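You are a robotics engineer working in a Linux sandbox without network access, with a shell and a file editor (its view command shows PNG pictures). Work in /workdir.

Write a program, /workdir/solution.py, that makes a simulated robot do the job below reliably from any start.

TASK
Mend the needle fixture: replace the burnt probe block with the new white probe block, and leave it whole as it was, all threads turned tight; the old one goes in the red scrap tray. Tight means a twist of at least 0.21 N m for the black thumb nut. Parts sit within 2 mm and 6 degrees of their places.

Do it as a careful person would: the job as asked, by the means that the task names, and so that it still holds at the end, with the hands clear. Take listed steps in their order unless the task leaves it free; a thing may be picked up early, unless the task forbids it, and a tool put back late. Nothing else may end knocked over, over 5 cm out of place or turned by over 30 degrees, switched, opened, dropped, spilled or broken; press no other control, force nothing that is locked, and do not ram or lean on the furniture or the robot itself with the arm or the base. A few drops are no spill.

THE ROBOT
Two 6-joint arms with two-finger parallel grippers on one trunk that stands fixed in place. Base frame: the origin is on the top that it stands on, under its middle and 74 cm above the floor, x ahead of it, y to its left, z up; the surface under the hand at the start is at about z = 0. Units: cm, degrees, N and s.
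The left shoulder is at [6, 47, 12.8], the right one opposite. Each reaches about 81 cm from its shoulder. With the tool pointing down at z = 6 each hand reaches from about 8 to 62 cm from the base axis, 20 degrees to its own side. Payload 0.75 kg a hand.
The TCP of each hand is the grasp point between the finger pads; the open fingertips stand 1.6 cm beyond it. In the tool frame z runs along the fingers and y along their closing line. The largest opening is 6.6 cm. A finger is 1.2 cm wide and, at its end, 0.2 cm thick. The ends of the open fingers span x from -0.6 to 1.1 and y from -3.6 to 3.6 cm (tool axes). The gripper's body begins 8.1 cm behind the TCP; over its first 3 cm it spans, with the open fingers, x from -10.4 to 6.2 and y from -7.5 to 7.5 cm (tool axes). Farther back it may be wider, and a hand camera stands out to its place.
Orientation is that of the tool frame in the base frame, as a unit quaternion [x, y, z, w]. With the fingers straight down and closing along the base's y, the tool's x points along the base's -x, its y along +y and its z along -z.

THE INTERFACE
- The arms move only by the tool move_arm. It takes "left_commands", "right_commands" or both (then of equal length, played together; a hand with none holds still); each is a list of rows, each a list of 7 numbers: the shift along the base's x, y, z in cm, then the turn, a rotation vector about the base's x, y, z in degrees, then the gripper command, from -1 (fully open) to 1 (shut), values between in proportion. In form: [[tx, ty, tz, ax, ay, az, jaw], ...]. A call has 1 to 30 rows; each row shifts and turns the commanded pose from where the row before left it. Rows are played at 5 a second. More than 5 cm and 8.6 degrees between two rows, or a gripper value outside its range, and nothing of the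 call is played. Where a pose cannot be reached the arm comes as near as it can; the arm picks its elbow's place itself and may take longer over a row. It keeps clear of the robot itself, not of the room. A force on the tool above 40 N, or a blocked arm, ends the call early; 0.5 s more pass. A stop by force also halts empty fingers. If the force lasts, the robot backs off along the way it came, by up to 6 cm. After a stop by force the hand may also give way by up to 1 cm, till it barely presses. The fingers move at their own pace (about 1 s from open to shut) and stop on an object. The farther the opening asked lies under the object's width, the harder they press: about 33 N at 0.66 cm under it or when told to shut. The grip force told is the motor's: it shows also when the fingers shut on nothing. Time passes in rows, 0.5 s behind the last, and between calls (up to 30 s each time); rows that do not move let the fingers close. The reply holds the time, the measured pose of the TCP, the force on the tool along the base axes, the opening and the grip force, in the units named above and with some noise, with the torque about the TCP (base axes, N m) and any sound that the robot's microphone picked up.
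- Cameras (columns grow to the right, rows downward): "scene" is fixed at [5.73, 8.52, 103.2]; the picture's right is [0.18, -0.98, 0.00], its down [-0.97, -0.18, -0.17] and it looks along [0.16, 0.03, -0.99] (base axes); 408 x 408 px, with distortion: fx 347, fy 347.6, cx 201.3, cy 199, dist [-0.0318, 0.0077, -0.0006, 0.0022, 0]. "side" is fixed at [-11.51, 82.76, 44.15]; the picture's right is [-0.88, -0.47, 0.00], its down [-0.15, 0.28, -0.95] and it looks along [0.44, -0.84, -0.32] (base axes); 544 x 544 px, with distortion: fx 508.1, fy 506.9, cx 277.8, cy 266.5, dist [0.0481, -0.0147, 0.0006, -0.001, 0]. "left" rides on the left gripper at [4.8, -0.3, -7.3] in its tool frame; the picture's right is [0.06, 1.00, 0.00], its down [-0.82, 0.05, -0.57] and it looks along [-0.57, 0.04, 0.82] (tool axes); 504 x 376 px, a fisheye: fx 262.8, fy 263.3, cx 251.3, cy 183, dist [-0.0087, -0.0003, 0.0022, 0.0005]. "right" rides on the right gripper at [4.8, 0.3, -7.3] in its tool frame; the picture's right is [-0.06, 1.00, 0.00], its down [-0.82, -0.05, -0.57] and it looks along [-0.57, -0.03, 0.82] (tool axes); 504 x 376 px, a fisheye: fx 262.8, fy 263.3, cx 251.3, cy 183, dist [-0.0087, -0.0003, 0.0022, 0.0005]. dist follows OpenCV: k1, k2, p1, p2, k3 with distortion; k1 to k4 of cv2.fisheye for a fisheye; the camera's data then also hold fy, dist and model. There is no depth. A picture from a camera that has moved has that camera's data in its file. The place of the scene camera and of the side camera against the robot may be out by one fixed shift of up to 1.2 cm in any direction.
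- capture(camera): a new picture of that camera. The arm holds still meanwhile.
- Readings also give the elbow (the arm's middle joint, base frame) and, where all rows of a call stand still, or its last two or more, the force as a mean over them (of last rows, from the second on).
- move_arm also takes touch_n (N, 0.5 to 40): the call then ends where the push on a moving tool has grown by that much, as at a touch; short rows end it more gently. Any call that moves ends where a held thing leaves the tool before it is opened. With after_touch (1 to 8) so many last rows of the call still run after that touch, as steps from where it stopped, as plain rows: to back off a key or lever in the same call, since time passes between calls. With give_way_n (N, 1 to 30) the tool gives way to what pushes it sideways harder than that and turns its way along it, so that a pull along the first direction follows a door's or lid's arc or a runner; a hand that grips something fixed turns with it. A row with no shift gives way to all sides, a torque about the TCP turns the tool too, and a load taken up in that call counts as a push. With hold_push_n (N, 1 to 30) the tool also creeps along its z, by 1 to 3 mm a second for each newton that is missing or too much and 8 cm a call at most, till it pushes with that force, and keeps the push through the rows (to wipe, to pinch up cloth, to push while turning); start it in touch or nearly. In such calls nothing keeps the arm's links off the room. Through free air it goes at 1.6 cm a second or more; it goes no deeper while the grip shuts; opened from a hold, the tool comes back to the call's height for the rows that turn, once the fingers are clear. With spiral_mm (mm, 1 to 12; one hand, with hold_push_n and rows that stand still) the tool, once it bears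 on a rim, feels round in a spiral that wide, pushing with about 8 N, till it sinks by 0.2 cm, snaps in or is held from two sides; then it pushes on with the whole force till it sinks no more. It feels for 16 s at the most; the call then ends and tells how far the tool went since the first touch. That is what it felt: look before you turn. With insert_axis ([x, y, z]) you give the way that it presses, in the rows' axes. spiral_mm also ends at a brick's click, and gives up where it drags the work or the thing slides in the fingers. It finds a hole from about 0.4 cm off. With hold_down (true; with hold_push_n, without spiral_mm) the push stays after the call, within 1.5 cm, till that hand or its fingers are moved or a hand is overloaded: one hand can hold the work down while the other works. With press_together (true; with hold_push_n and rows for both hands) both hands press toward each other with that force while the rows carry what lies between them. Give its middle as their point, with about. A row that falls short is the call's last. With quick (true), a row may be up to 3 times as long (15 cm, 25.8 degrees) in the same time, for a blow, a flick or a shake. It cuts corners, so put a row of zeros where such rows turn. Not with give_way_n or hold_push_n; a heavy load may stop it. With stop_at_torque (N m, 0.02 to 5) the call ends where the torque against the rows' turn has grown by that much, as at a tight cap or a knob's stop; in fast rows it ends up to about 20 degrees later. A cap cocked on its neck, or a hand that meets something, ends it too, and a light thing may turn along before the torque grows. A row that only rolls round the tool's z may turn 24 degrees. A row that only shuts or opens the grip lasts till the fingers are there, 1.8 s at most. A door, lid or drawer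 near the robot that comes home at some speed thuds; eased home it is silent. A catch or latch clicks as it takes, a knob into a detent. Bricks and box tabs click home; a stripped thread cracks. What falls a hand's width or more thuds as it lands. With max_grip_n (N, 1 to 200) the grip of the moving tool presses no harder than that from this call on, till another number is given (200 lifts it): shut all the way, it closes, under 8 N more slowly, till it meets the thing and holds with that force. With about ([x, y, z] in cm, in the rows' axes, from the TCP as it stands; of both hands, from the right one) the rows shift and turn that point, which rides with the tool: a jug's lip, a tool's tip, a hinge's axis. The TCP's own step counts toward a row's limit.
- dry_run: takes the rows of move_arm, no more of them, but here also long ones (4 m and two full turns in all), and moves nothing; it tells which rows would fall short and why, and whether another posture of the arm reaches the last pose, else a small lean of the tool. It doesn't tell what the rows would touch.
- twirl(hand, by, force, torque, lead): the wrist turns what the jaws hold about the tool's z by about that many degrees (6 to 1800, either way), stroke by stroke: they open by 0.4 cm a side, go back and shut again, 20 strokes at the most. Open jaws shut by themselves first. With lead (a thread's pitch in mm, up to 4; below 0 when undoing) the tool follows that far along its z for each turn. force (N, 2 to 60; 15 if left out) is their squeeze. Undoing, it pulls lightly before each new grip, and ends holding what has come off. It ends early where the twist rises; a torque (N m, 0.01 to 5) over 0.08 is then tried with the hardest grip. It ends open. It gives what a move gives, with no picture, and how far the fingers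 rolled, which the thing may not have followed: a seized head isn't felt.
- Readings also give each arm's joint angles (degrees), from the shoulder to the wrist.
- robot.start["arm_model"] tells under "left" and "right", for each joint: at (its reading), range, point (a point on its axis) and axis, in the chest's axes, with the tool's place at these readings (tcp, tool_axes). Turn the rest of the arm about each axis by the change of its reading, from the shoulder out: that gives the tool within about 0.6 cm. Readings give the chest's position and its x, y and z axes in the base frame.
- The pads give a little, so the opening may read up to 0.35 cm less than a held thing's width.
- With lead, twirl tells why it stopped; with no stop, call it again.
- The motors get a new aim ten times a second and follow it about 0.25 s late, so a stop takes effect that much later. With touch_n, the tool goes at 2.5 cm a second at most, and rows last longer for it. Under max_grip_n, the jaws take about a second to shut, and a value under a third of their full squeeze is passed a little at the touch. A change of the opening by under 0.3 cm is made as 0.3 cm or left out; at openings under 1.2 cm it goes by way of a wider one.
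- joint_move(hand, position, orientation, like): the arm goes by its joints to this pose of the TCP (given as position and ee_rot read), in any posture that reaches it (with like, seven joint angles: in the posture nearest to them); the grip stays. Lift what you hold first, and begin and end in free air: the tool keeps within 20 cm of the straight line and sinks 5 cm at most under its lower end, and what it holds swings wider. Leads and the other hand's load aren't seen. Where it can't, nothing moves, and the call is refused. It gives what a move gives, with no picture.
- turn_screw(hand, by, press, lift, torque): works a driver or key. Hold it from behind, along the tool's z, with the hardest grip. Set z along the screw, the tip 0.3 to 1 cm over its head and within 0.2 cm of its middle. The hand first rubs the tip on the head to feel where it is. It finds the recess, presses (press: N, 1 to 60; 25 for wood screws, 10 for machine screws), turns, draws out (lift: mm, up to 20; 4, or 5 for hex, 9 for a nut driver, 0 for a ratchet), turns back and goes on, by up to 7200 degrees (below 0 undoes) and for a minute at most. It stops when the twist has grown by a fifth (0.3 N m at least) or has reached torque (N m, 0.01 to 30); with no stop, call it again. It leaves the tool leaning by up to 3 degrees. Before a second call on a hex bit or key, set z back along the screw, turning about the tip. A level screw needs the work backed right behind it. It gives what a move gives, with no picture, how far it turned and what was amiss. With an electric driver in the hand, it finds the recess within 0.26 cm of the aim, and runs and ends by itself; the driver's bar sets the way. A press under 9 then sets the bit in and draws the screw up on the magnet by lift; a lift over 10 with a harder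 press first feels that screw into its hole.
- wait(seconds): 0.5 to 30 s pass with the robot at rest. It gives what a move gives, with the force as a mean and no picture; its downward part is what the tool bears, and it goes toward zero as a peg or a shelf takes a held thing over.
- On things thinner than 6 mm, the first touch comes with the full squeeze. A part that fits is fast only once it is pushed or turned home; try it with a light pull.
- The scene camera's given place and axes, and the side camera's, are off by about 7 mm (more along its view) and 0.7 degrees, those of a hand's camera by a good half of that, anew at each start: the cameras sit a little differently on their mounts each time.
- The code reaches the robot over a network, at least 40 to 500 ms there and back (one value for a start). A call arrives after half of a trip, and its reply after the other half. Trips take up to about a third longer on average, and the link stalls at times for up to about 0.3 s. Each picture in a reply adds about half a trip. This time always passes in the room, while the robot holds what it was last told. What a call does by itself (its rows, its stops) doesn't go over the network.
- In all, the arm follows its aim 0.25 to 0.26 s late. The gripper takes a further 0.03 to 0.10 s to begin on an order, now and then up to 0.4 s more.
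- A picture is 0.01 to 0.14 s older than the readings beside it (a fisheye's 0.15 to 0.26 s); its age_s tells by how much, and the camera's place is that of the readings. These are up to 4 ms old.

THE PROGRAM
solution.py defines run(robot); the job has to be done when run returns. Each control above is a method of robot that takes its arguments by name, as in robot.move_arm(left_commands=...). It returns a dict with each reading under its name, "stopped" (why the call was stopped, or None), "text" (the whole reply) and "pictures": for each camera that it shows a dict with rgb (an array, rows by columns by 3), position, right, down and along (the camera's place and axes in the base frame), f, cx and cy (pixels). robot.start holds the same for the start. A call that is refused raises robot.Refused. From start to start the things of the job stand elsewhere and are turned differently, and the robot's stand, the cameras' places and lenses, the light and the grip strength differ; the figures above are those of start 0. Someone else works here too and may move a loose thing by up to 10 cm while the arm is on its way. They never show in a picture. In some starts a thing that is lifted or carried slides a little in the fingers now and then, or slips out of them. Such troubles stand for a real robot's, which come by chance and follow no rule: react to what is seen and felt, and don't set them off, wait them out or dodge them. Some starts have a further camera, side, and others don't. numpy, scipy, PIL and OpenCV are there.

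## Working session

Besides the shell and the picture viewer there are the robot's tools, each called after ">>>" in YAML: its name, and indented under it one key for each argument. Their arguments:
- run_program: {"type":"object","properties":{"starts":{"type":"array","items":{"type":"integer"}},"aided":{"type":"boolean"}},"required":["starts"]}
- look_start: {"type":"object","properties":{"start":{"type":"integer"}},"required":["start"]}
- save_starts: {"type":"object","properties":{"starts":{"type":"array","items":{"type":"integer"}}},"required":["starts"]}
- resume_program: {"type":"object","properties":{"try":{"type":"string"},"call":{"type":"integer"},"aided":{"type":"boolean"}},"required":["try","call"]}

Start 0 reads:
time_s: 0.0
left_position: [38.06, 43.67, 29.48]
left_ee_rot: [0.001, 1.0, -0.001, -0.005]
left_contact_force: [0.6, 0.0, -0.2]
left_ft_torque: [0.02, 0.0, -0.04]
left_width: 6.61
left_gripper_force: 0.0
left_joint angles: [5.8, -5.4, 0.0, 83.5, 0.1, 102.6, 5.8]
left_elbow: [9.09, 46.7, 43.2]
right_position: [28.97, -1.26, 21.96]
right_ee_rot: [-0.001, 1.0, -0.006, -0.003]
right_contact_force: [0.7, 0.7, -1.0]
right_ft_torque: [-0.04, -0.03, 0.02]
right_width: 6.61
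right_gripper_force: 0.0
right_joint angles: [63.3, 36.8, 0.0, 36.4, 0.1, 107.6, 63.2]
right_elbow: [16.2, -26.7, 33.3]
chest position: [0.0, 0.02, 12.81]
chest axes: [[1.0, -0.0002, 0.0], [0.0002, 1.0, 0.0], [0.0, 0.0, 1.0]]
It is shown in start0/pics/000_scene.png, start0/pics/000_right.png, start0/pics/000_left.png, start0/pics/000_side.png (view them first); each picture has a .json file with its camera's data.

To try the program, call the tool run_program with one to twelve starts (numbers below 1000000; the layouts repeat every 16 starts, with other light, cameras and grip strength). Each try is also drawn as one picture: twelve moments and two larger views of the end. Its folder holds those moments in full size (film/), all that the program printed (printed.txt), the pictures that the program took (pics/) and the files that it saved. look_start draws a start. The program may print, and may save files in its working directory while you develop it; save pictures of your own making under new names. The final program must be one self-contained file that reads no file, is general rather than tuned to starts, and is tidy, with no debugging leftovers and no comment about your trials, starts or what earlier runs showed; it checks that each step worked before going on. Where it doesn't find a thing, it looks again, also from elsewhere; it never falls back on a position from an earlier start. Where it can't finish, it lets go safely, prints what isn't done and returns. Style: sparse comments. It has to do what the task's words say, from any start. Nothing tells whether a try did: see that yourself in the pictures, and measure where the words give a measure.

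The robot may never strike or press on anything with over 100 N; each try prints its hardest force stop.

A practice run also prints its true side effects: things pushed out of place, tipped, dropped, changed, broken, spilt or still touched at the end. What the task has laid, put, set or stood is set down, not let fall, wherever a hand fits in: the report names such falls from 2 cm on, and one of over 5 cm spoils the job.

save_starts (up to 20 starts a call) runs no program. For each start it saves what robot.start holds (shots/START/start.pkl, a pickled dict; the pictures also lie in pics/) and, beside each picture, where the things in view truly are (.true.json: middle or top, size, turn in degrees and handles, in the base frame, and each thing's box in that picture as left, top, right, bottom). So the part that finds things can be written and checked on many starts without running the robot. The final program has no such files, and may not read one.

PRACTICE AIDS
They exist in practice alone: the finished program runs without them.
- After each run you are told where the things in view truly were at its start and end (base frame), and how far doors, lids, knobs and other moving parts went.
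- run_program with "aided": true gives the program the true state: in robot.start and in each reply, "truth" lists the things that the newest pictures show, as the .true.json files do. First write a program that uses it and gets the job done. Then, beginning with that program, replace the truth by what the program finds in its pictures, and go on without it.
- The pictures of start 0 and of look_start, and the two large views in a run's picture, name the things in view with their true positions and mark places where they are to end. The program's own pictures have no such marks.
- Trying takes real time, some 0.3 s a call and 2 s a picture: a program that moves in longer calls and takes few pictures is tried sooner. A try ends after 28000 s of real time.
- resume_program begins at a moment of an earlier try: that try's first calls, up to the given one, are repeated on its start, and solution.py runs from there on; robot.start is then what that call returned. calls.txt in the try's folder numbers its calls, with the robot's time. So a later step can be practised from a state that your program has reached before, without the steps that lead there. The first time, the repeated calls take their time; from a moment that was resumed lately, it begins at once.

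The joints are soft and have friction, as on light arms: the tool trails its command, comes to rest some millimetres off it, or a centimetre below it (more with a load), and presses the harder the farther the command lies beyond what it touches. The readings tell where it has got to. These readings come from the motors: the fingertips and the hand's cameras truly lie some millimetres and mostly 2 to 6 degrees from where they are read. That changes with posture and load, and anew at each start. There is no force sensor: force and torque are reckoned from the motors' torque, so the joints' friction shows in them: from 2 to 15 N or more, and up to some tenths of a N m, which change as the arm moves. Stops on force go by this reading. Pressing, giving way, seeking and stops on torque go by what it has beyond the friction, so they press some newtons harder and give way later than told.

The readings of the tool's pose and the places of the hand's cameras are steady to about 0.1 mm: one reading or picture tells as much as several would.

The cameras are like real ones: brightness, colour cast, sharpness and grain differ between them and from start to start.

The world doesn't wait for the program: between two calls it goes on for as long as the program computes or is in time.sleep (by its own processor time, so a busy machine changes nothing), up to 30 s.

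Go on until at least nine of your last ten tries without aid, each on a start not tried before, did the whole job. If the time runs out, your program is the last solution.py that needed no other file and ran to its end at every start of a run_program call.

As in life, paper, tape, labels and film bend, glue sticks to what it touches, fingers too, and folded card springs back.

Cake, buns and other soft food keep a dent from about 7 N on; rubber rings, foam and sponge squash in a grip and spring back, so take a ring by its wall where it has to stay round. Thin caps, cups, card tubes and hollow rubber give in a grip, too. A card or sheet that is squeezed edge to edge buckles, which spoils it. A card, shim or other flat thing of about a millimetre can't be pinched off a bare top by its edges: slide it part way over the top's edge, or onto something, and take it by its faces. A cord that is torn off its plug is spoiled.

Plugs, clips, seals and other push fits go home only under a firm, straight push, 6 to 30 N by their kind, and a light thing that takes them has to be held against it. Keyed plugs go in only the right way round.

```bash
cd /workdir; ls -laR . | head -50; cat start0/pics/*.json; nproc; python3 -c "import cv2,scipy,numpy,sys;print(cv2.__version__,scipy.__version__,numpy.__version__,sys.version)"
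```

```text
.:
total 16
drwxr-xr-x  4 agent agent 4096 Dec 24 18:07 .
drwxr-xr-x 22 root  root  4096 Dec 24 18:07 ..
drwxr-xr-x  2 agent agent 4096 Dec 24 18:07 pics
drwxr-xr-x  3 agent agent 4096 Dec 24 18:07 start0

./pics:
total 8
drwxr-xr-x 2 agent agent 4096 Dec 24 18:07 .
drwxr-xr-x 4 agent agent 4096 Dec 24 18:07 ..

./start0:
total 12
drwxr-xr-x 3 agent agent 4096 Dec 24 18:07 .
drwxr-xr-x 4 agent agent 4096 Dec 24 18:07 ..
drwxr-xr-x 2 agent agent 4096 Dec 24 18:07 pics

./start0/pics:
total 1232
drwxr-xr-x 2 agent agent   4096 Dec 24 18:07 .
drwxr-xr-x 3 agent agent   4096 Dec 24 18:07 ..
-rw-r--r-- 1 agent agent    267 Jan  1  1970 000_left.json
-rw-r--r-- 1 agent agent 299143 Jan  1  1970 000_left.png
-rw-r--r-- 1 agent agent    273 Jan  1  1970 000_right.json
-rw-r--r-- 1 agent agent 298218 Jan  1  1970 000_right.png
-rw-r--r-- 1 agent agent    270 Jan  1  1970 000_scene.json
-rw-r--r-- 1 agent agent 239622 Jan  1  1970 000_scene.png
-rw-r--r-- 1 agent agent    275 Jan  1  1970 000_side.json
-rw-r--r-- 1 agent agent 391451 Jan  1  1970 000_side.png
{"position": [33.3, 43.4, 36.74], "right": [-0.0596, 0.9983, 0.0006], "down": [0.823, 0.0487, 0.5661], "along": [0.565, 0.0343, -0.8244], "f": 262.8, "cx": 251.3, "cy": 183.0, "fy": 263.3, "dist": [-0.0087, -0.0003, 0.0022, 0.0005], "model": "fisheye", "age_s": 0.19}{"position": [24.25, -0.98, 29.27], "right": [0.0574, 0.9983, -0.0114], "down": [0.8208, -0.0407, 0.5697], "along": [0.5683, -0.042, -0.8218], "f": 262.8, "cx": 251.3, "cy": 183.0, "fy": 263.3, "dist": [-0.0087, -0.0003, 0.0022, 0.0005], "model": "fisheye", "age_s": 0.196}{"position": [5.73, 8.52, 103.2], "right": [0.1804, -0.9836, 0.0], "down": [-0.9699, -0.1779, -0.1664], "along": [0.1637, 0.03, -0.9861], "f": 347.0, "cx": 201.3, "cy": 199.0, "fy":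 347.6, "dist": [-0.0318, 0.0077, -0.0006, 0.0022, 0], "model": "radial", "age_s": 0.071}{"position": [-11.51, 82.76, 44.15], "right": [-0.8845, -0.4665, 0.0], "down": [-0.1495, 0.2834, -0.9473], "along": [0.4419, -0.8379, -0.3204], "f": 508.1, "cx": 277.8, "cy": 266.5, "fy": 506.9, "dist": [0.0481, -0.0147, 0.0006, -0.001, 0], "model": "radial", "age_s": 0.096}2
4.12.0 1.16.1 2.3.5 3.13.15 (main, Aug  5 2026, 12:25:43) [GCC 15.3.0]
```

View /workdir/start0/pics/000_scene.png

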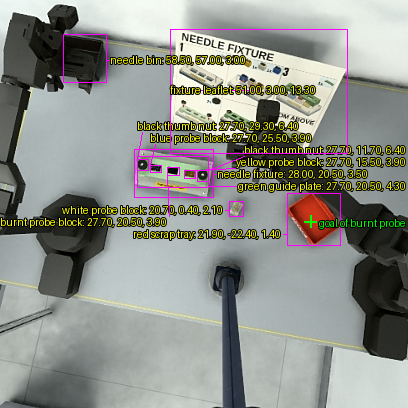

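View /workdir/start0/pics/000_right.png

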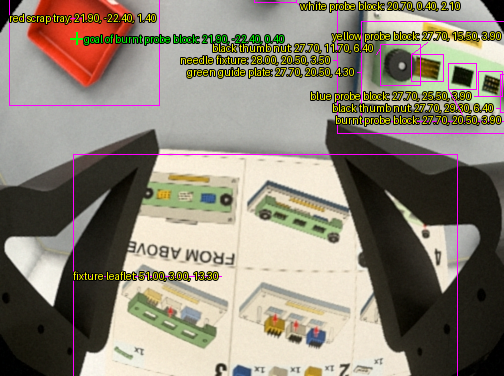

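View /workdir/start0/pics/000_left.png

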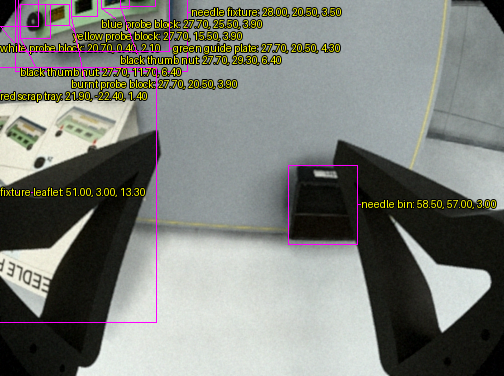

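View /workdir/start0/pics/000_side.png

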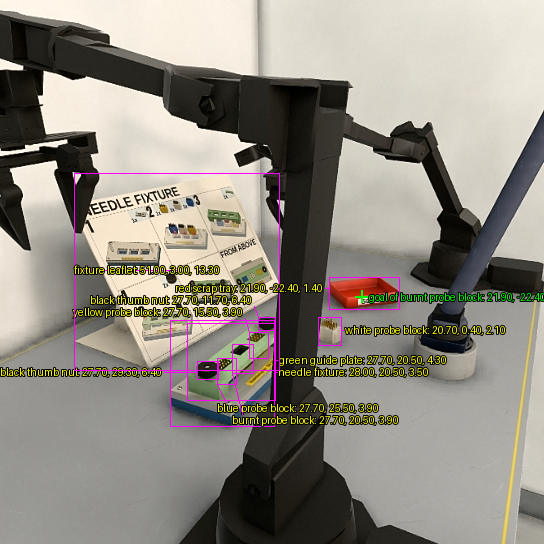

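>>> save_starts:
  starts: [0,1,2,3,4,5,6,7,8,9,10,11,12,13,14,15]

```text
shots/0: start.pkl, pics/000_scene.true.json, pics/000_right.true.json, pics/000_left.true.json, pics/000_side.true.json
shots/1: start.pkl, pics/000_scene.true.json, pics/000_right.true.json, pics/000_left.true.json, pics/000_side.true.json
shots/2: start.pkl, pics/000_scene.true.json, pics/000_right.true.json, pics/000_left.true.json, pics/000_side.true.json
shots/3: start.pkl, pics/000_scene.true.json, pics/000_right.true.json, pics/000_left.true.json, pics/000_side.true.json
shots/4: start.pkl, pics/000_scene.true.json, pics/000_right.true.json, pics/000_left.true.json, pics/000_side.true.json
shots/5: start.pkl, pics/000_scene.true.json, pics/000_right.true.json, pics/000_left.true.json, pics/000_side.true.json
shots/6: start.pkl, pics/000_scene.true.json, pics/000_right.true.json, pics/000_left.true.json, pics/000_side.true.json
shots/7: start.pkl, pics/000_scene.true.json, pics/000_right.true.json, pics/000_left.true.json, pics/000_side.true.json
shots/8: start.pkl, pics/000_scene.true.json, pics/000_right.true.json, pics/000_left.true.json, pics/000_side.true.json
shots/9: start.pkl, pics/000_scene.true.json, pics/000_right.true.json, pics/000_left.true.json, pics/000_side.true.json
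shots/10: start.pkl, pics/000_scene.true.json, pics/000_right.true.json, pics/000_left.true.json, pics/000_side.true.json
shots/11: start.pkl, pics/000_scene.true.json, pics/000_right.true.json, pics/000_left.true.json, pics/000_side.true.json
shots/12: start.pkl, pics/000_scene.true.json, pics/000_right.true.json, pics/000_left.true.json, pics/000_side.true.json
shots/13: start.pkl, pics/000_scene.true.json, pics/000_right.true.json, pics/000_left.true.json, pics/000_side.true.json
shots/14: start.pkl, pics/000_scene.true.json, pics/000_right.true.json, pics/000_left.true.json, pics/000_side.true.json
shots/15: start.pkl, pics/000_scene.true.json, pics/000_right.true.json, pics/000_left.true.json, pics/000_side.true.json
```

```bash
cd /workdir; ls -R shots/0; for f in shots/0/pics/*.true.json; do echo $f; cat $f; echo; done; python3 -c "
import pickle
d=pickle.load(open('shots/0/start.pkl','rb'))
for k,v in d.items():
    if k=='pictures':
        for c,p in v.items(): print(c,{a:(b if a!='rgb' else b.shape) for a,b in p.items()})
    else: print(k,repr(v))
"; pip list 2>/dev/null; which gcc g++ cc
```

```text
shots/0:
pics
start.pkl

shots/0/pics:
000_left.json
000_left.png
000_left.true.json
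000_right.json
000_right.png
000_right.true.json
000_scene.json
000_scene.png
000_scene.true.json
000_side.json
000_side.png
000_side.true.json
shots/0/pics/000_left.true.json
{"time_s": 0.0, "things": [{"name": "needle fixture", "centre": [28.0, 20.5, 3.5], "size": [22.0, 11.1, 7.0], "yaw": -90.0, "tilt": 0, "foot_top_z": [0.0, 7.0], "box": [15, -50, 187, 71]}, {"name": "blue probe block", "centre": [27.7, 25.5, 3.9], "size": [3.6, 2.6, 4.1], "yaw": -90.0, "tilt": 0, "foot_top_z": [1.8, 5.9], "box": [101, -12, 129, 8]}, {"name": "white probe block", "centre": [20.7, 0.4, 2.1], "size": [3.6, 2.6, 4.1], "yaw": -17.0, "tilt": 0, "foot_top_z": [0.0, 4.1], "box": [-12, -28, 38, 26]}, {"name": "yellow probe block", "centre": [27.7, 15.5, 3.9], "size": [3.6, 2.6, 4.1], "yaw": -90.0, "tilt": 0, "foot_top_z": [1.8, 5.9], "box": [45, 4, 69, 25]}, {"name": "green guide plate", "centre": [27.7, 20.5, 4.3], "size": [20.0, 5.4, 2.6], "yaw": -90.0, "tilt": 0, "foot_top_z": [3.0, 5.6], "box": [18, -36, 169, 51]}, {"name": "black thumb nut", "centre": [27.7, 29.3, 6.4], "size": [3.0, 3.0, 1.6], "yaw": -90.0, "tilt": 0, "foot_top_z": [5.6, 7.2], "box": [120, -25, 155, 6]}, {"name": "black thumb nut", "centre": [27.7, 11.7, 6.4], "size": [3.0, 3.0, 1.6], "yaw": -90.0, "tilt": 0, "foot_top_z": [5.6, 7.2], "box": [20, 4, 50, 38]}, {"name": "burnt probe block", "centre": [27.7, 20.5, 3.9], "size": [3.6, 2.6, 4.1], "yaw": -90.0, "tilt": 0, "foot_top_z": [1.8, 5.9], "box": [71, -5, 97, 16]}, {"name": "red scrap tray", "top": [21.9, -22.4, 0.4], "size": [12.0, 9.0], "yaw": -136.0}, {"name": "fixture leaflet", "centre": [51.0, 3.0, 13.3], "size": [42.0, 19.3, 26.5], "yaw": -94.0, "tilt": 0, "foot_top_z": [0.0, 26.5], "box": [-40, 67, 156, 322]}, {"name": "red scrap tray", "centre": [21.9, -22.4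, 1.4], "size": [13.0, 10.0, 2.8], "yaw": -136.0, "tilt": 0, "foot_top_z": [0.0, 2.8], "box": [-30, 35, -19, 67]}, {"name": "needle bin", "centre": [58.5, 57.0, 3.0], "size": [15.0, 11.0, 6.0], "yaw": -90.0, "tilt": 0, "foot_top_z": [0.0, 6.0], "box": [288, 165, 357, 244]}]}
shots/0/pics/000_right.true.json
{"time_s": 0.0, "things": [{"name": "needle fixture", "centre": [28.0, 20.5, 3.5], "size": [22.0, 11.1, 7.0], "yaw": -90.0, "tilt": 0, "foot_top_z": [0.0, 7.0], "box": [337, -9, 530, 133]}, {"name": "blue probe block", "centre": [27.7, 25.5, 3.9], "size": [3.6, 2.6, 4.1], "yaw": -90.0, "tilt": 0, "foot_top_z": [1.8, 5.9], "box": [478, 71, 502, 96]}, {"name": "white probe block", "centre": [20.7, 0.4, 2.1], "size": [3.6, 2.6, 4.1], "yaw": -17.0, "tilt": 0, "foot_top_z": [0.0, 4.1], "box": [254, -41, 296, 2]}, {"name": "yellow probe block", "centre": [27.7, 15.5, 3.9], "size": [3.6, 2.6, 4.1], "yaw": -90.0, "tilt": 0, "foot_top_z": [1.8, 5.9], "box": [411, 54, 443, 81]}, {"name": "green guide plate", "centre": [27.7, 20.5, 4.3], "size": [20.0, 5.4, 2.6], "yaw": -90.0, "tilt": 0, "foot_top_z": [3.0, 5.6], "box": [361, 21, 528, 121]}, {"name": "black thumb nut", "centre": [27.7, 29.3, 6.4], "size": [3.0, 3.0, 1.6], "yaw": -90.0, "tilt": 0, "foot_top_z": [5.6, 7.2], "box": [500, 74, 528, 112]}, {"name": "black thumb nut", "centre": [27.7, 11.7, 6.4], "size": [3.0, 3.0, 1.6], "yaw": -90.0, "tilt": 0, "foot_top_z": [5.6, 7.2], "box": [380, 44, 420, 85]}, {"name": "burnt probe block", "centre": [27.7, 20.5, 3.9], "size": [3.6, 2.6, 4.1], "yaw": -90.0, "tilt": 0, "foot_top_z": [1.8, 5.9], "box": [448, 63, 476, 89]}, {"name": "red scrap tray", "top": [21.9, -22.4, 0.4], "size": [12.0, 9.0], "yaw": -136.0}, {"name": "fixture leaflet", "centre": [51.0, 3.0, 13.3], "size": [42.0,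 19.3, 26.5], "yaw": -94.0, "tilt": 0, "foot_top_z": [0.0, 26.5], "box": [73, 154, 457, 398]}, {"name": "red scrap tray", "centre": [21.9, -22.4, 1.4], "size": [13.0, 10.0, 2.8], "yaw": -136.0, "tilt": 0, "foot_top_z": [0.0, 2.8], "box": [9, -64, 159, 105]}, {"name": "needle bin", "centre": [58.5, 57.0, 3.0], "size": [15.0, 11.0, 6.0], "yaw": -90.0, "tilt": 0, "foot_top_z": [0.0, 6.0]}]}
shots/0/pics/000_scene.true.json
{"time_s": 0.0, "things": [{"name": "needle fixture", "centre": [28.0, 20.5, 3.5], "size": [22.0, 11.1, 7.0], "yaw": -90.0, "tilt": 0, "foot_top_z": [0.0, 7.0], "box": [134, 149, 213, 197]}, {"name": "blue probe block", "centre": [27.7, 25.5, 3.9], "size": [3.6, 2.6, 4.1], "yaw": -90.0, "tilt": 0, "foot_top_z": [1.8, 5.9], "box": [150, 165, 161, 172]}, {"name": "white probe block", "centre": [20.7, 0.4, 2.1], "size": [3.6, 2.6, 4.1], "yaw": -17.0, "tilt": 0, "foot_top_z": [0.0, 4.1], "box": [229, 201, 243, 216]}, {"name": "yellow probe block", "centre": [27.7, 15.5, 3.9], "size": [3.6, 2.6, 4.1], "yaw": -90.0, "tilt": 0, "foot_top_z": [1.8, 5.9], "box": [184, 170, 195, 178]}, {"name": "green guide plate", "centre": [27.7, 20.5, 4.3], "size": [20.0, 5.4, 2.6], "yaw": -90.0, "tilt": 0, "foot_top_z": [3.0, 5.6], "box": [137, 156, 208, 187]}, {"name": "black thumb nut", "centre": [27.7, 29.3, 6.4], "size": [3.0, 3.0, 1.6], "yaw": -90.0, "tilt": 0, "foot_top_z": [5.6, 7.2], "box": [137, 159, 148, 170]}, {"name": "black thumb nut", "centre": [27.7, 11.7, 6.4], "size": [3.0, 3.0, 1.6], "yaw": -90.0, "tilt": 0, "foot_top_z": [5.6, 7.2], "box": [197, 170, 208, 181]}, {"name": "burnt probe block", "centre": [27.7, 20.5, 3.9], "size": [3.6, 2.6, 4.1], "yaw": -90.0, "tilt": 0, "foot_top_z": [1.8, 5.9], "box": [167, 167, 179, 175]}, {"name": "red scrap tray", "top": [21.9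, -22.4, 0.4], "size": [12.0, 9.0], "yaw": -136.0}, {"name": "fixture leaflet", "centre": [51.0, 3.0, 13.3], "size": [42.0, 19.3, 26.5], "yaw": -94.0, "tilt": 0, "foot_top_z": [0.0, 26.5], "box": [170, 29, 347, 153]}, {"name": "red scrap tray", "centre": [21.9, -22.4, 1.4], "size": [13.0, 10.0, 2.8], "yaw": -136.0, "tilt": 0, "foot_top_z": [0.0, 2.8], "box": [287, 193, 340, 245]}, {"name": "needle bin", "centre": [58.5, 57.0, 3.0], "size": [15.0, 11.0, 6.0], "yaw": -90.0, "tilt": 0, "foot_top_z": [0.0, 6.0], "box": [63, 34, 106, 82]}]}
shots/0/pics/000_side.true.json
{"time_s": 0.0, "things": [{"name": "needle fixture", "centre": [28.0, 20.5, 3.5], "size": [22.0, 11.1, 7.0], "yaw": -90.0, "tilt": 0, "foot_top_z": [0.0, 7.0], "box": [170, 320, 274, 426]}, {"name": "blue probe block", "centre": [27.7, 25.5, 3.9], "size": [3.6, 2.6, 4.1], "yaw": -90.0, "tilt": 0, "foot_top_z": [1.8, 5.9], "box": [217, 358, 236, 384]}, {"name": "white probe block", "centre": [20.7, 0.4, 2.1], "size": [3.6, 2.6, 4.1], "yaw": -17.0, "tilt": 0, "foot_top_z": [0.0, 4.1], "box": [318, 317, 341, 345]}, {"name": "yellow probe block", "centre": [27.7, 15.5, 3.9], "size": [3.6, 2.6, 4.1], "yaw": -90.0, "tilt": 0, "foot_top_z": [1.8, 5.9], "box": [249, 332, 268, 358]}, {"name": "green guide plate", "centre": [27.7, 20.5, 4.3], "size": [20.0, 5.4, 2.6], "yaw": -90.0, "tilt": 0, "foot_top_z": [3.0, 5.6], "box": [187, 323, 275, 400]}, {"name": "black thumb nut", "centre": [27.7, 29.3, 6.4], "size": [3.0, 3.0, 1.6], "yaw": -90.0, "tilt": 0, "foot_top_z": [5.6, 7.2], "box": [197, 361, 218, 379]}, {"name": "black thumb nut", "centre": [27.7, 11.7, 6.4], "size": [3.0, 3.0, 1.6], "yaw": -90.0, "tilt": 0, "foot_top_z": [5.6, 7.2], "box": [258, 317, 275, 330]}, {"name": "burnt probe block", "centre": [27.7, 20.5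, 3.9], "size": [3.6, 2.6, 4.1], "yaw": -90.0, "tilt": 0, "foot_top_z": [1.8, 5.9], "box": [232, 344, 253, 373]}, {"name": "red scrap tray", "top": [21.9, -22.4, 0.4], "size": [12.0, 9.0], "yaw": -136.0}, {"name": "fixture leaflet", "centre": [51.0, 3.0, 13.3], "size": [42.0, 19.3, 26.5], "yaw": -94.0, "tilt": 0, "foot_top_z": [0.0, 26.5], "box": [74, 173, 279, 370]}, {"name": "red scrap tray", "centre": [21.9, -22.4, 1.4], "size": [13.0, 10.0, 2.8], "yaw": -136.0, "tilt": 0, "foot_top_z": [0.0, 2.8], "box": [329, 277, 399, 309]}, {"name": "needle bin", "centre": [58.5, 57.0, 3.0], "size": [15.0, 11.0, 6.0], "yaw": -90.0, "tilt": 0, "foot_top_z": [0.0, 6.0]}]}
stopped None
text 'time_s: 0.0\nleft_position: [38.06, 43.67, 29.48]\nleft_ee_rot: [0.001, 1.0, -0.001, -0.005]\nleft_contact_force: [0.6, 0.0, -0.2]\nleft_ft_torque: [0.02, 0.0, -0.04]\nleft_width: 6.61\nleft_gripper_force: 0.0\nleft_joint angles: [5.8, -5.4, 0.0, 83.5, 0.1, 102.6, 5.8]\nleft_elbow: [9.09, 46.7, 43.2]\nright_position: [28.97, -1.26, 21.96]\nright_ee_rot: [-0.001, 1.0, -0.006, -0.003]\nright_contact_force: [0.7, 0.7, -1.0]\nright_ft_torque: [-0.04, -0.03, 0.02]\nright_width: 6.61\nright_gripper_force: 0.0\nright_joint angles: [63.3, 36.8, 0.0, 36.4, 0.1, 107.6, 63.2]\nright_elbow: [16.2, -26.7, 33.3]\nchest position: [0.0, 0.02, 12.81]\nchest axes: [[1.0, -0.0002, 0.0], [0.0002, 1.0, 0.0], [0.0, 0.0, 1.0]]'
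time_s 0.0
left_position [38.06, 43.67, 29.48]
left_ee_rot [0.001, 1.0, -0.001, -0.005]
left_contact_force [0.6, 0.0, -0.2]
left_ft_torque [0.02, 0.0, -0.04]
left_width 6.61
left_gripper_force 0.0
left_joint angles [5.8, -5.4, 0.0, 83.5, 0.1, 102.6, 5.8]
left_elbow [9.09, 46.7, 43.2]
right_position [28.97, -1.26, 21.96]
right_ee_rot [-0.001, 1.0, -0.006, -0.003]
right_contact_force [0.7, 0.7, -1.0]
right_ft_torque [-0.04, -0.03, 0.02]
right_width 6.61
right_gripper_force 0.0
right_joint angles [63.3, 36.8, 0.0, 36.4, 0.1, 107.6, 63.2]
right_elbow [16.2, -26.7, 33.3]
chest position [0.0, 0.02, 12.81]
chest axes [[1.0, -0.0002, 0.0], [0.0002, 1.0, 0.0], [0.0, 0.0, 1.0]]
scene {'position': array([  5.73,   8.52, 103.2 ]), 'right': array([ 0.1804, -0.9836,  0.    ]), 'down': array([-0.9699, -0.1779, -0.1664]), 'along': array([ 0.1637,  0.03  , -0.9861]), 'f': 347.0, 'cx': 201.3, 'cy': 199.0, 'fy': 347.6, 'dist': array([-0.0318,  0.0077, -0.0006,  0.0022,  0.    ]), 'model': 'radial', 'age_s': 0.071, 'rgb': (408, 408, 3)}
right {'position': array([24.25, -0.98, 29.27]), 'right': array([ 0.0574,  0.9983, -0.0114]), 'down': array([ 0.8208, -0.0407,  0.5697]), 'along': array([ 0.5683, -0.042 , -0.8218]), 'f': 262.8, 'cx': 251.3, 'cy': 183.0, 'fy': 263.3, 'dist': array([-0.0087, -0.0003,  0.0022,  0.0005]), 'model': 'fisheye', 'age_s': 0.196, 'rgb': (376, 504, 3)}
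left {'position': array([33.3 , 43.4 , 36.74]), 'right': array([-5.960e-02,  9.983e-01,  6.000e-04]), 'down': array([0.823 , 0.0487, 0.5661]), 'along': array([ 0.565 ,  0.0343, -0.8244]), 'f': 262.8, 'cx': 251.3, 'cy': 183.0, 'fy': 263.3, 'dist': array([-0.0087, -0.0003,  0.0022,  0.0005]), 'model': 'fisheye', 'age_s': 0.19, 'rgb': (376, 504, 3)}
side {'position': array([-11.51,  82.76,  44.15]), 'right': array([-0.8845, -0.4665,  0.    ]), 'down': array([-0.1495,  0.2834, -0.9473]), 'along': array([ 0.4419, -0.8379, -0.3204]), 'f': 508.1, 'cx': 277.8, 'cy': 266.5, 'fy': 506.9, 'dist': array([ 0.0481, -0.0147,  0.0006, -0.001 ,  0.    ]), 'model': 'radial', 'age_s': 0.096, 'rgb': (544, 544, 3)}
arm_model {'left': {'at': [5.85, -5.42, 0.0, 83.47, 0.12, 102.62, 5.78], 'range': [[-175.0, 175.0], [-104.0, 70.0], [0.0, 0.0], [2.0, 178.0], [-175.0, 175.0], [-105.0, 126.0], [-175.0, 175.0]], 'point': [[6.0, 47.0, -4.8], [6.0, 47.0, 0.0], [6.0, 47.0, 0.0], [9.08, 46.68, 30.43], [28.55, 44.69, 34.57], [38.28, 43.69, 36.64], [38.15, 43.68, 26.17]], 'axis': [[0.0, 0.0, -1.0], [0.1019, 0.9948, 0.0], [0.0, 0.0, 0.0], [0.1019, 0.9948, 0.0], [-0.9732, 0.0997, -0.2071], [0.1023, 0.9947, -0.0021], [0.0119, 0.0009, 0.9999]], 'slides': [False, False, False, False, False, False, False], 'tcp': [38.05, 43.68, 16.67], 'tool_axes': [[-0.9999, 0.0008, 0.0111], [0.0008, 1.0, -0.0009], [-0.0111, -0.0009, -0.9999]]}, 'right': {'at': [63.29, 36.82, 0.0, 36.37, 0.11, 107.6, 63.18], 'range': [[-175.0, 175.0], [-104.0, 70.0], [0.0, 0.0], [2.0, 178.0], [-175.0, 175.0], [-105.0, 126.0], [-175.0, 175.0]], 'point': [[6.0, -47.0, -4.8], [6.0, -47.0, 0.0], [6.0, -47.0, 0.0], [16.22, -26.68, 20.45], [24.83, -9.58, 26.23], [29.13, -1.03, 29.13], [29.05, -1.15, 18.65]], 'axis': [[0.0, 0.0, 1.0], [-0.8933, 0.4495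, 0.0], [0.0, 0.0, 0.0], [-0.8933, 0.4495, 0.0], [0.4303, 0.8551, 0.2892], [-0.8935, 0.449, 0.0018], [-0.0079, -0.0116, -0.9999]], 'slides': [False, False, False, False, False, False, False], 'tcp': [28.98, -1.26, 9.15], 'tool_axes': [[-1.0, -0.0017, 0.0071], [-0.0018, 0.9999, -0.0116], [-0.0071, -0.0116, -0.9999]]}}which: no gcc in (/usr/local/sbin:/usr/local/bin:/usr/sbin:/usr/bin:/sbin:/bin)
which: no g++ in (/usr/local/sbin:/usr/local/bin:/usr/sbin:/usr/bin:/sbin:/bin)
which: no cc in (/usr/local/sbin:/usr/local/bin:/usr/sbin:/usr/bin:/sbin:/bin)
```

```bash
cd /workdir; mkdir -p tmp; python3 -c "
import pickle,json,numpy as np,cv2
ims=[]
for s in range(16):
    d=pickle.load(open(f'shots/{s}/start.pkl','rb'))
    t=json.load(open(f'shots/{s}/pics/000_scene.true.json'))
    print(s,list(d['pictures']),d['left_position'],d['right_position'],d['chest position'],d['pictures']['scene']['position'],d['pictures']['scene']['f'], d['pictures']['scene']['rgb'].shape)
    for x in t['things']:
        if 'centre' in x: print('   ',x['name'],x['centre'],x['size'],x['yaw'],x['tilt'])
    ims.append(d['pictures']['scene']['rgb'][...,::-1])
for k in range(4):
    g=np.vstack([np.hstack([cv2.resize(i,(714,714),interpolation=cv2.INTER_CUBIC) for i in ims[k*4+r*2:k*4+r*2+2]]) for r in range(2)])
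    cv2.imwrite(f'tmp/scenes{k}.png',g)
d=pickle.load(open('shots/0/start.pkl','rb'))
cv2.imwrite('tmp/side0.png',cv2.resize(d['pictures']['side']['rgb'][160:440,60:420,::-1],None,fx=4,fy=4,interpolation=cv2.INTER_CUBIC))
cv2.imwrite('tmp/right0.png',cv2.resize(d['pictures']['right']['rgb'][::-1,::-1,::-1],None,fx=3,fy=3,interpolation=cv2.INTER_CUBIC))
"
```

```text
0 ['scene', 'right', 'left', 'side'] [38.06, 43.67, 29.48] [28.97, -1.26, 21.96] [0.0, 0.02, 12.81] [  5.73   8.52 103.2 ] 347.0 (408, 408, 3)
    needle fixture [28.0, 20.5, 3.5] [22.0, 11.1, 7.0] -90.0 0
    blue probe block [27.7, 25.5, 3.9] [3.6, 2.6, 4.1] -90.0 0
    white probe block [20.7, 0.4, 2.1] [3.6, 2.6, 4.1] -17.0 0
    yellow probe block [27.7, 15.5, 3.9] [3.6, 2.6, 4.1] -90.0 0
    green guide plate [27.7, 20.5, 4.3] [20.0, 5.4, 2.6] -90.0 0
    black thumb nut [27.7, 29.3, 6.4] [3.0, 3.0, 1.6] -90.0 0
    black thumb nut [27.7, 11.7, 6.4] [3.0, 3.0, 1.6] -90.0 0
    burnt probe block [27.7, 20.5, 3.9] [3.6, 2.6, 4.1] -90.0 0
    fixture leaflet [51.0, 3.0, 13.3] [42.0, 19.3, 26.5] -94.0 0
    red scrap tray [21.9, -22.4, 1.4] [13.0, 10.0, 2.8] -136.0 0
    needle bin [58.5, 57.0, 3.0] [15.0, 11.0, 6.0] -90.0 0
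1 ['scene', 'right', 'left', 'side'] [31.2, 16.86, 25.44] [36.79, -19.97, 22.17] [-0.0, -0.0, 12.78] [ -3.46 -15.27  95.  ] 365.9 (408, 408, 3)
    needle fixture [35.0, 8.2, 3.5] [22.0, 11.1, 7.0] -101.0 0
    blue probe block [35.5, 13.2, 3.9] [3.6, 2.6, 4.1] -101.0 0
    white probe block [13.5, -23.6, 2.1] [3.6, 2.6, 4.1] -180.0 0
    yellow probe block [33.7, 3.4, 3.9] [3.6, 2.6, 4.1] -101.0 0
    green guide plate [34.6, 8.3, 4.3] [20.0, 5.4, 2.6] -101.0 0
    black thumb nut [36.2, 16.9, 6.4] [3.0, 3.0, 1.6] -101.0 0
    black thumb nut [33.0, -0.4, 6.4] [3.0, 3.0, 1.6] -101.0 0
    burnt probe block [34.6, 8.3, 3.9] [3.6, 2.6, 4.1] -101.0 0
    fixture leaflet [59.4, -4.6, 13.3] [42.0, 19.3, 26.5] -90.0 0
    red scrap tray [17.7, -8.1, 1.4] [13.0, 10.0, 2.8] -162.0 0
2 ['scene', 'right', 'left', 'side'] [33.92, 10.3, 25.17] [31.24, -16.76, 28.25] [-0.0, -0.0, 12.78] [-5.07 -6.16 92.23] 518.7 (408, 408, 3)
    needle fixture [31.6, 3.8, 3.5] [22.0, 11.1, 7.0] -90.0 0
    blue probe block [31.3, 8.8, 3.9] [3.6, 2.6, 4.1] -90.0 0
    white probe block [24.2, -23.4, 2.1] [3.6, 2.6, 4.1] 140.0 0
    yellow probe block [31.3, -1.2, 3.9] [3.6, 2.6, 4.1] -90.0 0
    green guide plate [31.3, 3.8, 4.3] [20.0, 5.4, 2.6] -90.0 0
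    black thumb nut [31.3, 12.6, 6.4] [3.0, 3.0, 1.6] -90.0 0
    black thumb nut [31.3, -5.0, 6.4] [3.0, 3.0, 1.6] -90.0 0
    burnt probe block [31.3, 3.8, 3.9] [3.6, 2.6, 4.1] -90.0 0
    fixture leaflet [55.7, -12.8, 13.3] [42.0, 19.3, 26.5] -106.0 0
    red scrap tray [13.7, -6.3, 1.4] [13.0, 10.0, 2.8] -112.0 0
3 ['scene', 'right', 'left', 'side'] [31.98, 15.26, 22.14] [36.96, -19.63, 22.14] [0.01, 0.01, 12.81] [-23.28  -9.58 130.46] 535.9 (408, 408, 3)
    needle fixture [30.1, 7.6, 3.5] [22.0, 11.1, 7.0] -97.0 0
    blue probe block [30.3, 12.6, 3.9] [3.6, 2.6, 4.1] -97.0 0
    white probe block [17.9, -17.5, 2.1] [3.6, 2.6, 4.1] -36.0 0
    yellow probe block [29.1, 2.6, 3.9] [3.6, 2.6, 4.1] -97.0 0
    green guide plate [29.7, 7.6, 4.3] [20.0, 5.4, 2.6] -97.0 0
    black thumb nut [30.8, 16.3, 6.4] [3.0, 3.0, 1.6] -97.0 0
    black thumb nut [28.7, -1.1, 6.4] [3.0, 3.0, 1.6] -97.0 0
    burnt probe block [29.7, 7.6, 3.9] [3.6, 2.6, 4.1] -97.0 0
    fixture leaflet [51.0, 1.0, 13.3] [42.0, 19.3, 26.5] -97.0 0
    red scrap tray [3.0, -12.2, 1.4] [13.0, 10.0, 2.8] -2.0 0
4 ['scene', 'right', 'left', 'side'] [32.34, 14.58, 24.83] [32.69, -13.66, 22.14] [0.01, -0.01, 12.81] [-6.75  0.82 91.36] 498.4 (408, 408, 3)
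    needle fixture [33.9, 5.7, 3.5] [22.0, 11.1, 7.0] -92.0 0
    blue probe block [33.8, 10.7, 3.9] [3.6, 2.6, 4.1] -92.0 0
    white probe block [26.6, -15.9, 2.1] [3.6, 2.6, 4.1] -54.0 0
    yellow probe block [33.4, 0.8, 3.9] [3.6, 2.6, 4.1] -92.0 0
    green guide plate [33.6, 5.8, 4.3] [20.0, 5.4, 2.6] -92.0 0
    black thumb nut [34.0, 14.5, 6.4] [3.0, 3.0, 1.6] -92.0 0
    black thumb nut [33.2, -3.0, 6.4] [3.0, 3.0, 1.6] -92.0 0
    burnt probe block [33.6, 5.8, 3.9] [3.6, 2.6, 4.1] -92.0 0
    fixture leaflet [53.8, 6.8, 13.3] [42.0, 19.3, 26.5] -88.0 0
    red scrap tray [19.1, -2.9, 1.4] [13.0, 10.0, 2.8] 69.0 0
5 ['scene', 'right', 'left', 'side'] [34.65, 7.32, 22.02] [30.95, -17.14, 24.76] [-0.01, -0.0, 12.81] [-27.05 -46.99 158.93] 535.9 (408, 408, 3)
    needle fixture [34.2, 1.5, 3.5] [22.0, 11.1, 7.0] -98.0 0
    blue probe block [34.5, 6.5, 3.9] [3.6, 2.6, 4.1] -98.0 0
    white probe block [32.5, -21.9, 2.1] [3.6, 2.6, 4.1] 46.0 0
    yellow probe block [33.1, -3.4, 3.9] [3.6, 2.6, 4.1] -98.0 0
    green guide plate [33.8, 1.5, 4.3] [20.0, 5.4, 2.6] -98.0 0
    black thumb nut [35.0, 10.3, 6.4] [3.0, 3.0, 1.6] -98.0 0
    black thumb nut [32.6, -7.2, 6.4] [3.0, 3.0, 1.6] -98.0 0
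    burnt probe block [33.8, 1.5, 3.9] [3.6, 2.6, 4.1] -98.0 0
    red scrap tray [15.9, -15.3, 1.4] [13.0, 10.0, 2.8] -125.0 0
    fixture leaflet [54.7, -8.0, 13.3] [42.0, 19.3, 26.5] -89.0 0
6 ['scene', 'right', 'left', 'side'] [29.41, 19.91, 29.32] [28.37, -6.1, 25.57] [-0.01, 0.0, 12.79] [  6.89  -8.51 100.95] 334.1 (408, 408, 3)
    needle fixture [22.2, 13.4, 3.5] [22.0, 11.1, 7.0] -104.0 0
    blue probe block [23.0, 18.3, 3.9] [3.6, 2.6, 4.1] -104.0 0
    white probe block [26.6, -12.3, 2.1] [3.6, 2.6, 4.1] 66.0 0
    yellow probe block [20.6, 8.6, 3.9] [3.6, 2.6, 4.1] -104.0 0
    green guide plate [21.8, 13.5, 4.3] [20.0, 5.4, 2.6] -104.0 0
    black thumb nut [23.9, 22.0, 6.4] [3.0, 3.0, 1.6] -104.0 0
    black thumb nut [19.8, 4.9, 6.4] [3.0, 3.0, 1.6] -104.0 0
    burnt probe block [21.8, 13.5, 3.9] [3.6, 2.6, 4.1] -104.0 0
    fixture leaflet [46.1, -9.8, 13.3] [42.0, 19.3, 26.5] -78.0 0
    red scrap tray [10.0, -13.9, 1.4] [13.0, 10.0, 2.8] 94.0 0
7 ['scene', 'right', 'left', 'side'] [27.71, 8.6, 27.37] [32.72, -13.54, 24.47] [-0.0, 0.01, 12.8] [-21.08  -0.89 127.75] 535.9 (408, 408, 3)
    needle fixture [36.6, 2.5, 3.5] [22.0, 11.1, 7.0] -84.0 0
    blue probe block [35.8, 7.5, 3.9] [3.6, 2.6, 4.1] -84.0 0
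    white probe block [26.5, -13.2, 2.1] [3.6, 2.6, 4.1] 135.0 0
    yellow probe block [36.8, -2.5, 3.9] [3.6, 2.6, 4.1] -84.0 0
    green guide plate [36.3, 2.5, 4.3] [20.0, 5.4, 2.6] -84.0 0
    black thumb nut [35.4, 11.2, 6.4] [3.0, 3.0, 1.6] -84.0 0
    black thumb nut [37.1, -6.3, 6.4] [3.0, 3.0, 1.6] -84.0 0
    burnt probe block [36.3, 2.5, 3.9] [3.6, 2.6, 4.1] -84.0 0
    fixture leaflet [60.1, -8.8, 13.3] [42.0, 19.3, 26.5] -89.0 0
    red scrap tray [14.3, 0.5, 1.4] [13.0, 10.0, 2.8] -13.0 0
8 ['scene', 'right', 'left', 'side'] [27.86, 21.94, 31.22] [29.01, 0.31, 21.96] [0.01, -0.01, 12.8] [-25.11   2.03 124.13] 535.9 (408, 408, 3)
    needle fixture [35.8, 15.1, 3.5] [22.0, 11.1, 7.0] -102.0 0
    blue probe block [36.5, 20.1, 3.9] [3.6, 2.6, 4.1] -102.0 0
    white probe block [20.4, -5.5, 2.1] [3.6, 2.6, 4.1] -49.0 0
    yellow probe block [34.3, 10.3, 3.9] [3.6, 2.6, 4.1] -102.0 0
    green guide plate [35.4, 15.2, 4.3] [20.0, 5.4, 2.6] -102.0 0
    black thumb nut [37.3, 23.8, 6.4] [3.0, 3.0, 1.6] -102.0 0
    black thumb nut [33.5, 6.6, 6.4] [3.0, 3.0, 1.6] -102.0 0
    burnt probe block [35.4, 15.2, 3.9] [3.6, 2.6, 4.1] -102.0 0
    red scrap tray [15.8, 8.2, 1.4] [13.0, 10.0, 2.8] 94.0 0
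    fixture leaflet [56.9, 6.4, 13.3] [42.0, 19.3, 26.5] -85.0 0
9 ['scene', 'right', 'left', 'side'] [34.89, 30.86, 26.8] [34.41, -8.33, 21.96] [-0.01, 0.02, 12.8] [-12.48  -6.39 127.05] 535.9 (408, 408, 3)
    needle fixture [27.1, 15.4, 3.5] [22.0, 11.1, 7.0] -56.0 0
    blue probe block [24.0, 19.4, 3.9] [3.6, 2.6, 4.1] -56.0 0
    white probe block [27.7, -7.4, 2.1] [3.6, 2.6, 4.1] -104.0 0
    yellow probe block [29.6, 11.1, 3.9] [3.6, 2.6, 4.1] -56.0 0
    green guide plate [26.8, 15.2, 4.3] [20.0, 5.4, 2.6] -56.0 0
    black thumb nut [21.9, 22.5, 6.4] [3.0, 3.0, 1.6] -56.0 0
    black thumb nut [31.8, 7.9, 6.4] [3.0, 3.0, 1.6] -56.0 0
    burnt probe block [26.8, 15.2, 3.9] [3.6, 2.6, 4.1] -56.0 0
    fixture leaflet [51.7, 8.4, 13.3] [42.0, 19.3, 26.5] -94.0 0
    red scrap tray [15.5, -12.6, 1.4] [13.0, 10.0, 2.8] -141.0 0
    needle bin [58.5, 57.0, 3.0] [15.0, 11.0, 6.0] -90.0 0
10 ['scene', 'right', 'left', 'side'] [33.11, 12.69, 22.05] [33.11, -12.6, 26.43] [-0.0, 0.01, 12.81] [-13.37  -7.05  95.64] 474.6 (408, 408, 3)
    needle fixture [35.7, 10.3, 3.5] [22.0, 11.1, 7.0] -92.0 0
    blue probe block [35.6, 15.3, 3.9] [3.6, 2.6, 4.1] -92.0 0
    white probe block [11.8, -27.7, 2.1] [3.6, 2.6, 4.1] -170.0 0
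    yellow probe block [35.2, 5.3, 3.9] [3.6, 2.6, 4.1] -92.0 0
    green guide plate [35.4, 10.3, 4.3] [20.0, 5.4, 2.6] -92.0 0
    black thumb nut [35.8, 19.1, 6.4] [3.0, 3.0, 1.6] -92.0 0
    black thumb nut [35.0, 1.5, 6.4] [3.0, 3.0, 1.6] -92.0 0
    burnt probe block [35.4, 10.3, 3.9] [3.6, 2.6, 4.1] -92.0 0
    fixture leaflet [55.0, 4.6, 13.3] [42.0, 19.3, 26.5] -85.0 0
    red scrap tray [26.7, -16.2, 1.4] [13.0, 10.0, 2.8] -9.0 0
11 ['scene', 'right', 'left', 'side'] [30.69, 34.72, 35.1] [28.99, 0.34, 21.91] [-0.01, -0.0, 12.81] [-0.47 17.54 95.33] 399.9 (408, 408, 3)
    needle fixture [33.7, 22.3, 3.5] [22.0, 11.1, 7.0] -120.0 0
    blue probe block [35.9, 26.8, 3.9] [3.6, 2.6, 4.1] -120.0 0
    white probe block [23.5, -8.8, 2.1] [3.6, 2.6, 4.1] -4.0 0
    yellow probe block [30.9, 18.2, 3.9] [3.6, 2.6, 4.1] -120.0 0
    green guide plate [33.4, 22.5, 4.3] [20.0, 5.4, 2.6] -120.0 0
    black thumb nut [37.9, 30.1, 6.4] [3.0, 3.0, 1.6] -120.0 0
    black thumb nut [29.0, 14.9, 6.4] [3.0, 3.0, 1.6] -120.0 0
    burnt probe block [33.4, 22.5, 3.9] [3.6, 2.6, 4.1] -120.0 0
    red scrap tray [31.3, 1.0, 1.4] [13.0, 10.0, 2.8] -10.0 0
    fixture leaflet [59.5, 3.6, 13.3] [42.0, 19.3, 26.5] -84.0 0
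12 ['scene', 'right', 'left', 'side'] [32.79, 26.01, 22.17] [28.59, -5.11, 27.15] [0.0, -0.01, 12.79] [ 4.48 23.85 95.63] 479.8 (408, 408, 3)
    needle fixture [38.0, 10.9, 3.5] [22.0, 11.1, 7.0] -80.0 0
    blue probe block [36.8, 15.7, 3.9] [3.6, 2.6, 4.1] -80.0 0
    white probe block [25.2, -6.4, 2.1] [3.6, 2.6, 4.1] 119.0 0
    yellow probe block [38.5, 5.9, 3.9] [3.6, 2.6, 4.1] -80.0 0
    green guide plate [37.7, 10.8, 4.3] [20.0, 5.4, 2.6] -80.0 0
    black thumb nut [36.2, 19.5, 6.4] [3.0, 3.0, 1.6] -80.0 0
    black thumb nut [39.2, 2.1, 6.4] [3.0, 3.0, 1.6] -80.0 0
    burnt probe block [37.7, 10.8, 3.9] [3.6, 2.6, 4.1] -80.0 0
    red scrap tray [19.5, 12.5, 1.4] [13.0, 10.0, 2.8] 60.0 0
    fixture leaflet [60.1, -2.7, 13.3] [42.0, 19.3, 26.5] -85.0 0
13 ['scene', 'right', 'left', 'side'] [33.0, 13.01, 22.09] [32.95, -12.97, 24.73] [-0.02, 0.0, 12.81] [ 2.97  2.58 94.55] 430.6 (408, 408, 3)
    needle fixture [28.4, 8.3, 3.5] [22.0, 11.1, 7.0] -135.0 0
    blue probe block [31.7, 12.1, 3.9] [3.6, 2.6, 4.1] -135.0 0
    white probe block [17.3, -24.1, 2.1] [3.6, 2.6, 4.1] -89.0 0
    yellow probe block [24.5, 5.1, 3.9] [3.6, 2.6, 4.1] -135.0 0
    green guide plate [28.1, 8.6, 4.3] [20.0, 5.4, 2.6] -135.0 0
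    black thumb nut [34.4, 14.8, 6.4] [3.0, 3.0, 1.6] -135.0 0
    black thumb nut [21.8, 2.4, 6.4] [3.0, 3.0, 1.6] -135.0 0
    burnt probe block [28.1, 8.6, 3.9] [3.6, 2.6, 4.1] -135.0 0
    red scrap tray [34.5, -15.7, 1.4] [13.0, 10.0, 2.8] 95.0 0
    fixture leaflet [53.7, -0.3, 13.3] [42.0, 19.3, 26.5] -93.0 0
14 ['scene', 'right', 'left', 'side'] [39.98, 31.64, 24.99] [35.1, -5.13, 21.91] [-0.01, 0.01, 12.81] [-15.06  14.74  93.53] 451.6 (408, 408, 3)
    needle fixture [28.9, 15.3, 3.5] [22.0, 11.1, 7.0] -131.0 0
    blue probe block [31.9, 19.3, 3.9] [3.6, 2.6, 4.1] -131.0 0
    white probe block [26.5, -18.7, 2.1] [3.6, 2.6, 4.1] -132.0 0
    yellow probe block [25.4, 11.7, 3.9] [3.6, 2.6, 4.1] -131.0 0
    green guide plate [28.7, 15.5, 4.3] [20.0, 5.4, 2.6] -131.0 0
    black thumb nut [34.4, 22.2, 6.4] [3.0, 3.0, 1.6] -131.0 0
    black thumb nut [22.9, 8.8, 6.4] [3.0, 3.0, 1.6] -131.0 0
    burnt probe block [28.7, 15.5, 3.9] [3.6, 2.6, 4.1] -131.0 0
    fixture leaflet [53.6, 4.3, 13.3] [42.0, 19.3, 26.5] -84.0 0
    red scrap tray [10.3, -16.3, 1.4] [13.0, 10.0, 2.8] 69.0 0
    needle bin [58.5, 57.0, 3.0] [15.0, 11.0, 6.0] -90.0 0
15 ['scene', 'right', 'left', 'side'] [28.71, 4.2, 27.25] [35.7, -21.82, 22.18] [-0.01, -0.0, 12.79] [ -5.87  -3.04 136.1 ] 480.8 (408, 408, 3)
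    needle fixture [34.4, -3.1, 3.5] [22.0, 11.1, 7.0] -94.0 0
    blue probe block [34.3, 2.0, 3.9] [3.6, 2.6, 4.1] -94.0 0
    white probe block [4.7, -11.4, 2.1] [3.6, 2.6, 4.1] -160.0 0
    yellow probe block [33.7, -8.0, 3.9] [3.6, 2.6, 4.1] -94.0 0
    green guide plate [34.0, -3.0, 4.3] [20.0, 5.4, 2.6] -94.0 0
    black thumb nut [34.6, 5.8, 6.4] [3.0, 3.0, 1.6] -94.0 0
    black thumb nut [33.5, -11.8, 6.4] [3.0, 3.0, 1.6] -94.0 0
    burnt probe block [34.0, -3.0, 3.9] [3.6, 2.6, 4.1] -94.0 0
    red scrap tray [17.8, -6.1, 1.4] [13.0, 10.0, 2.8] -121.0 0
    fixture leaflet [60.7, -2.9, 13.3] [42.0, 19.3, 26.5] -89.0 0
```

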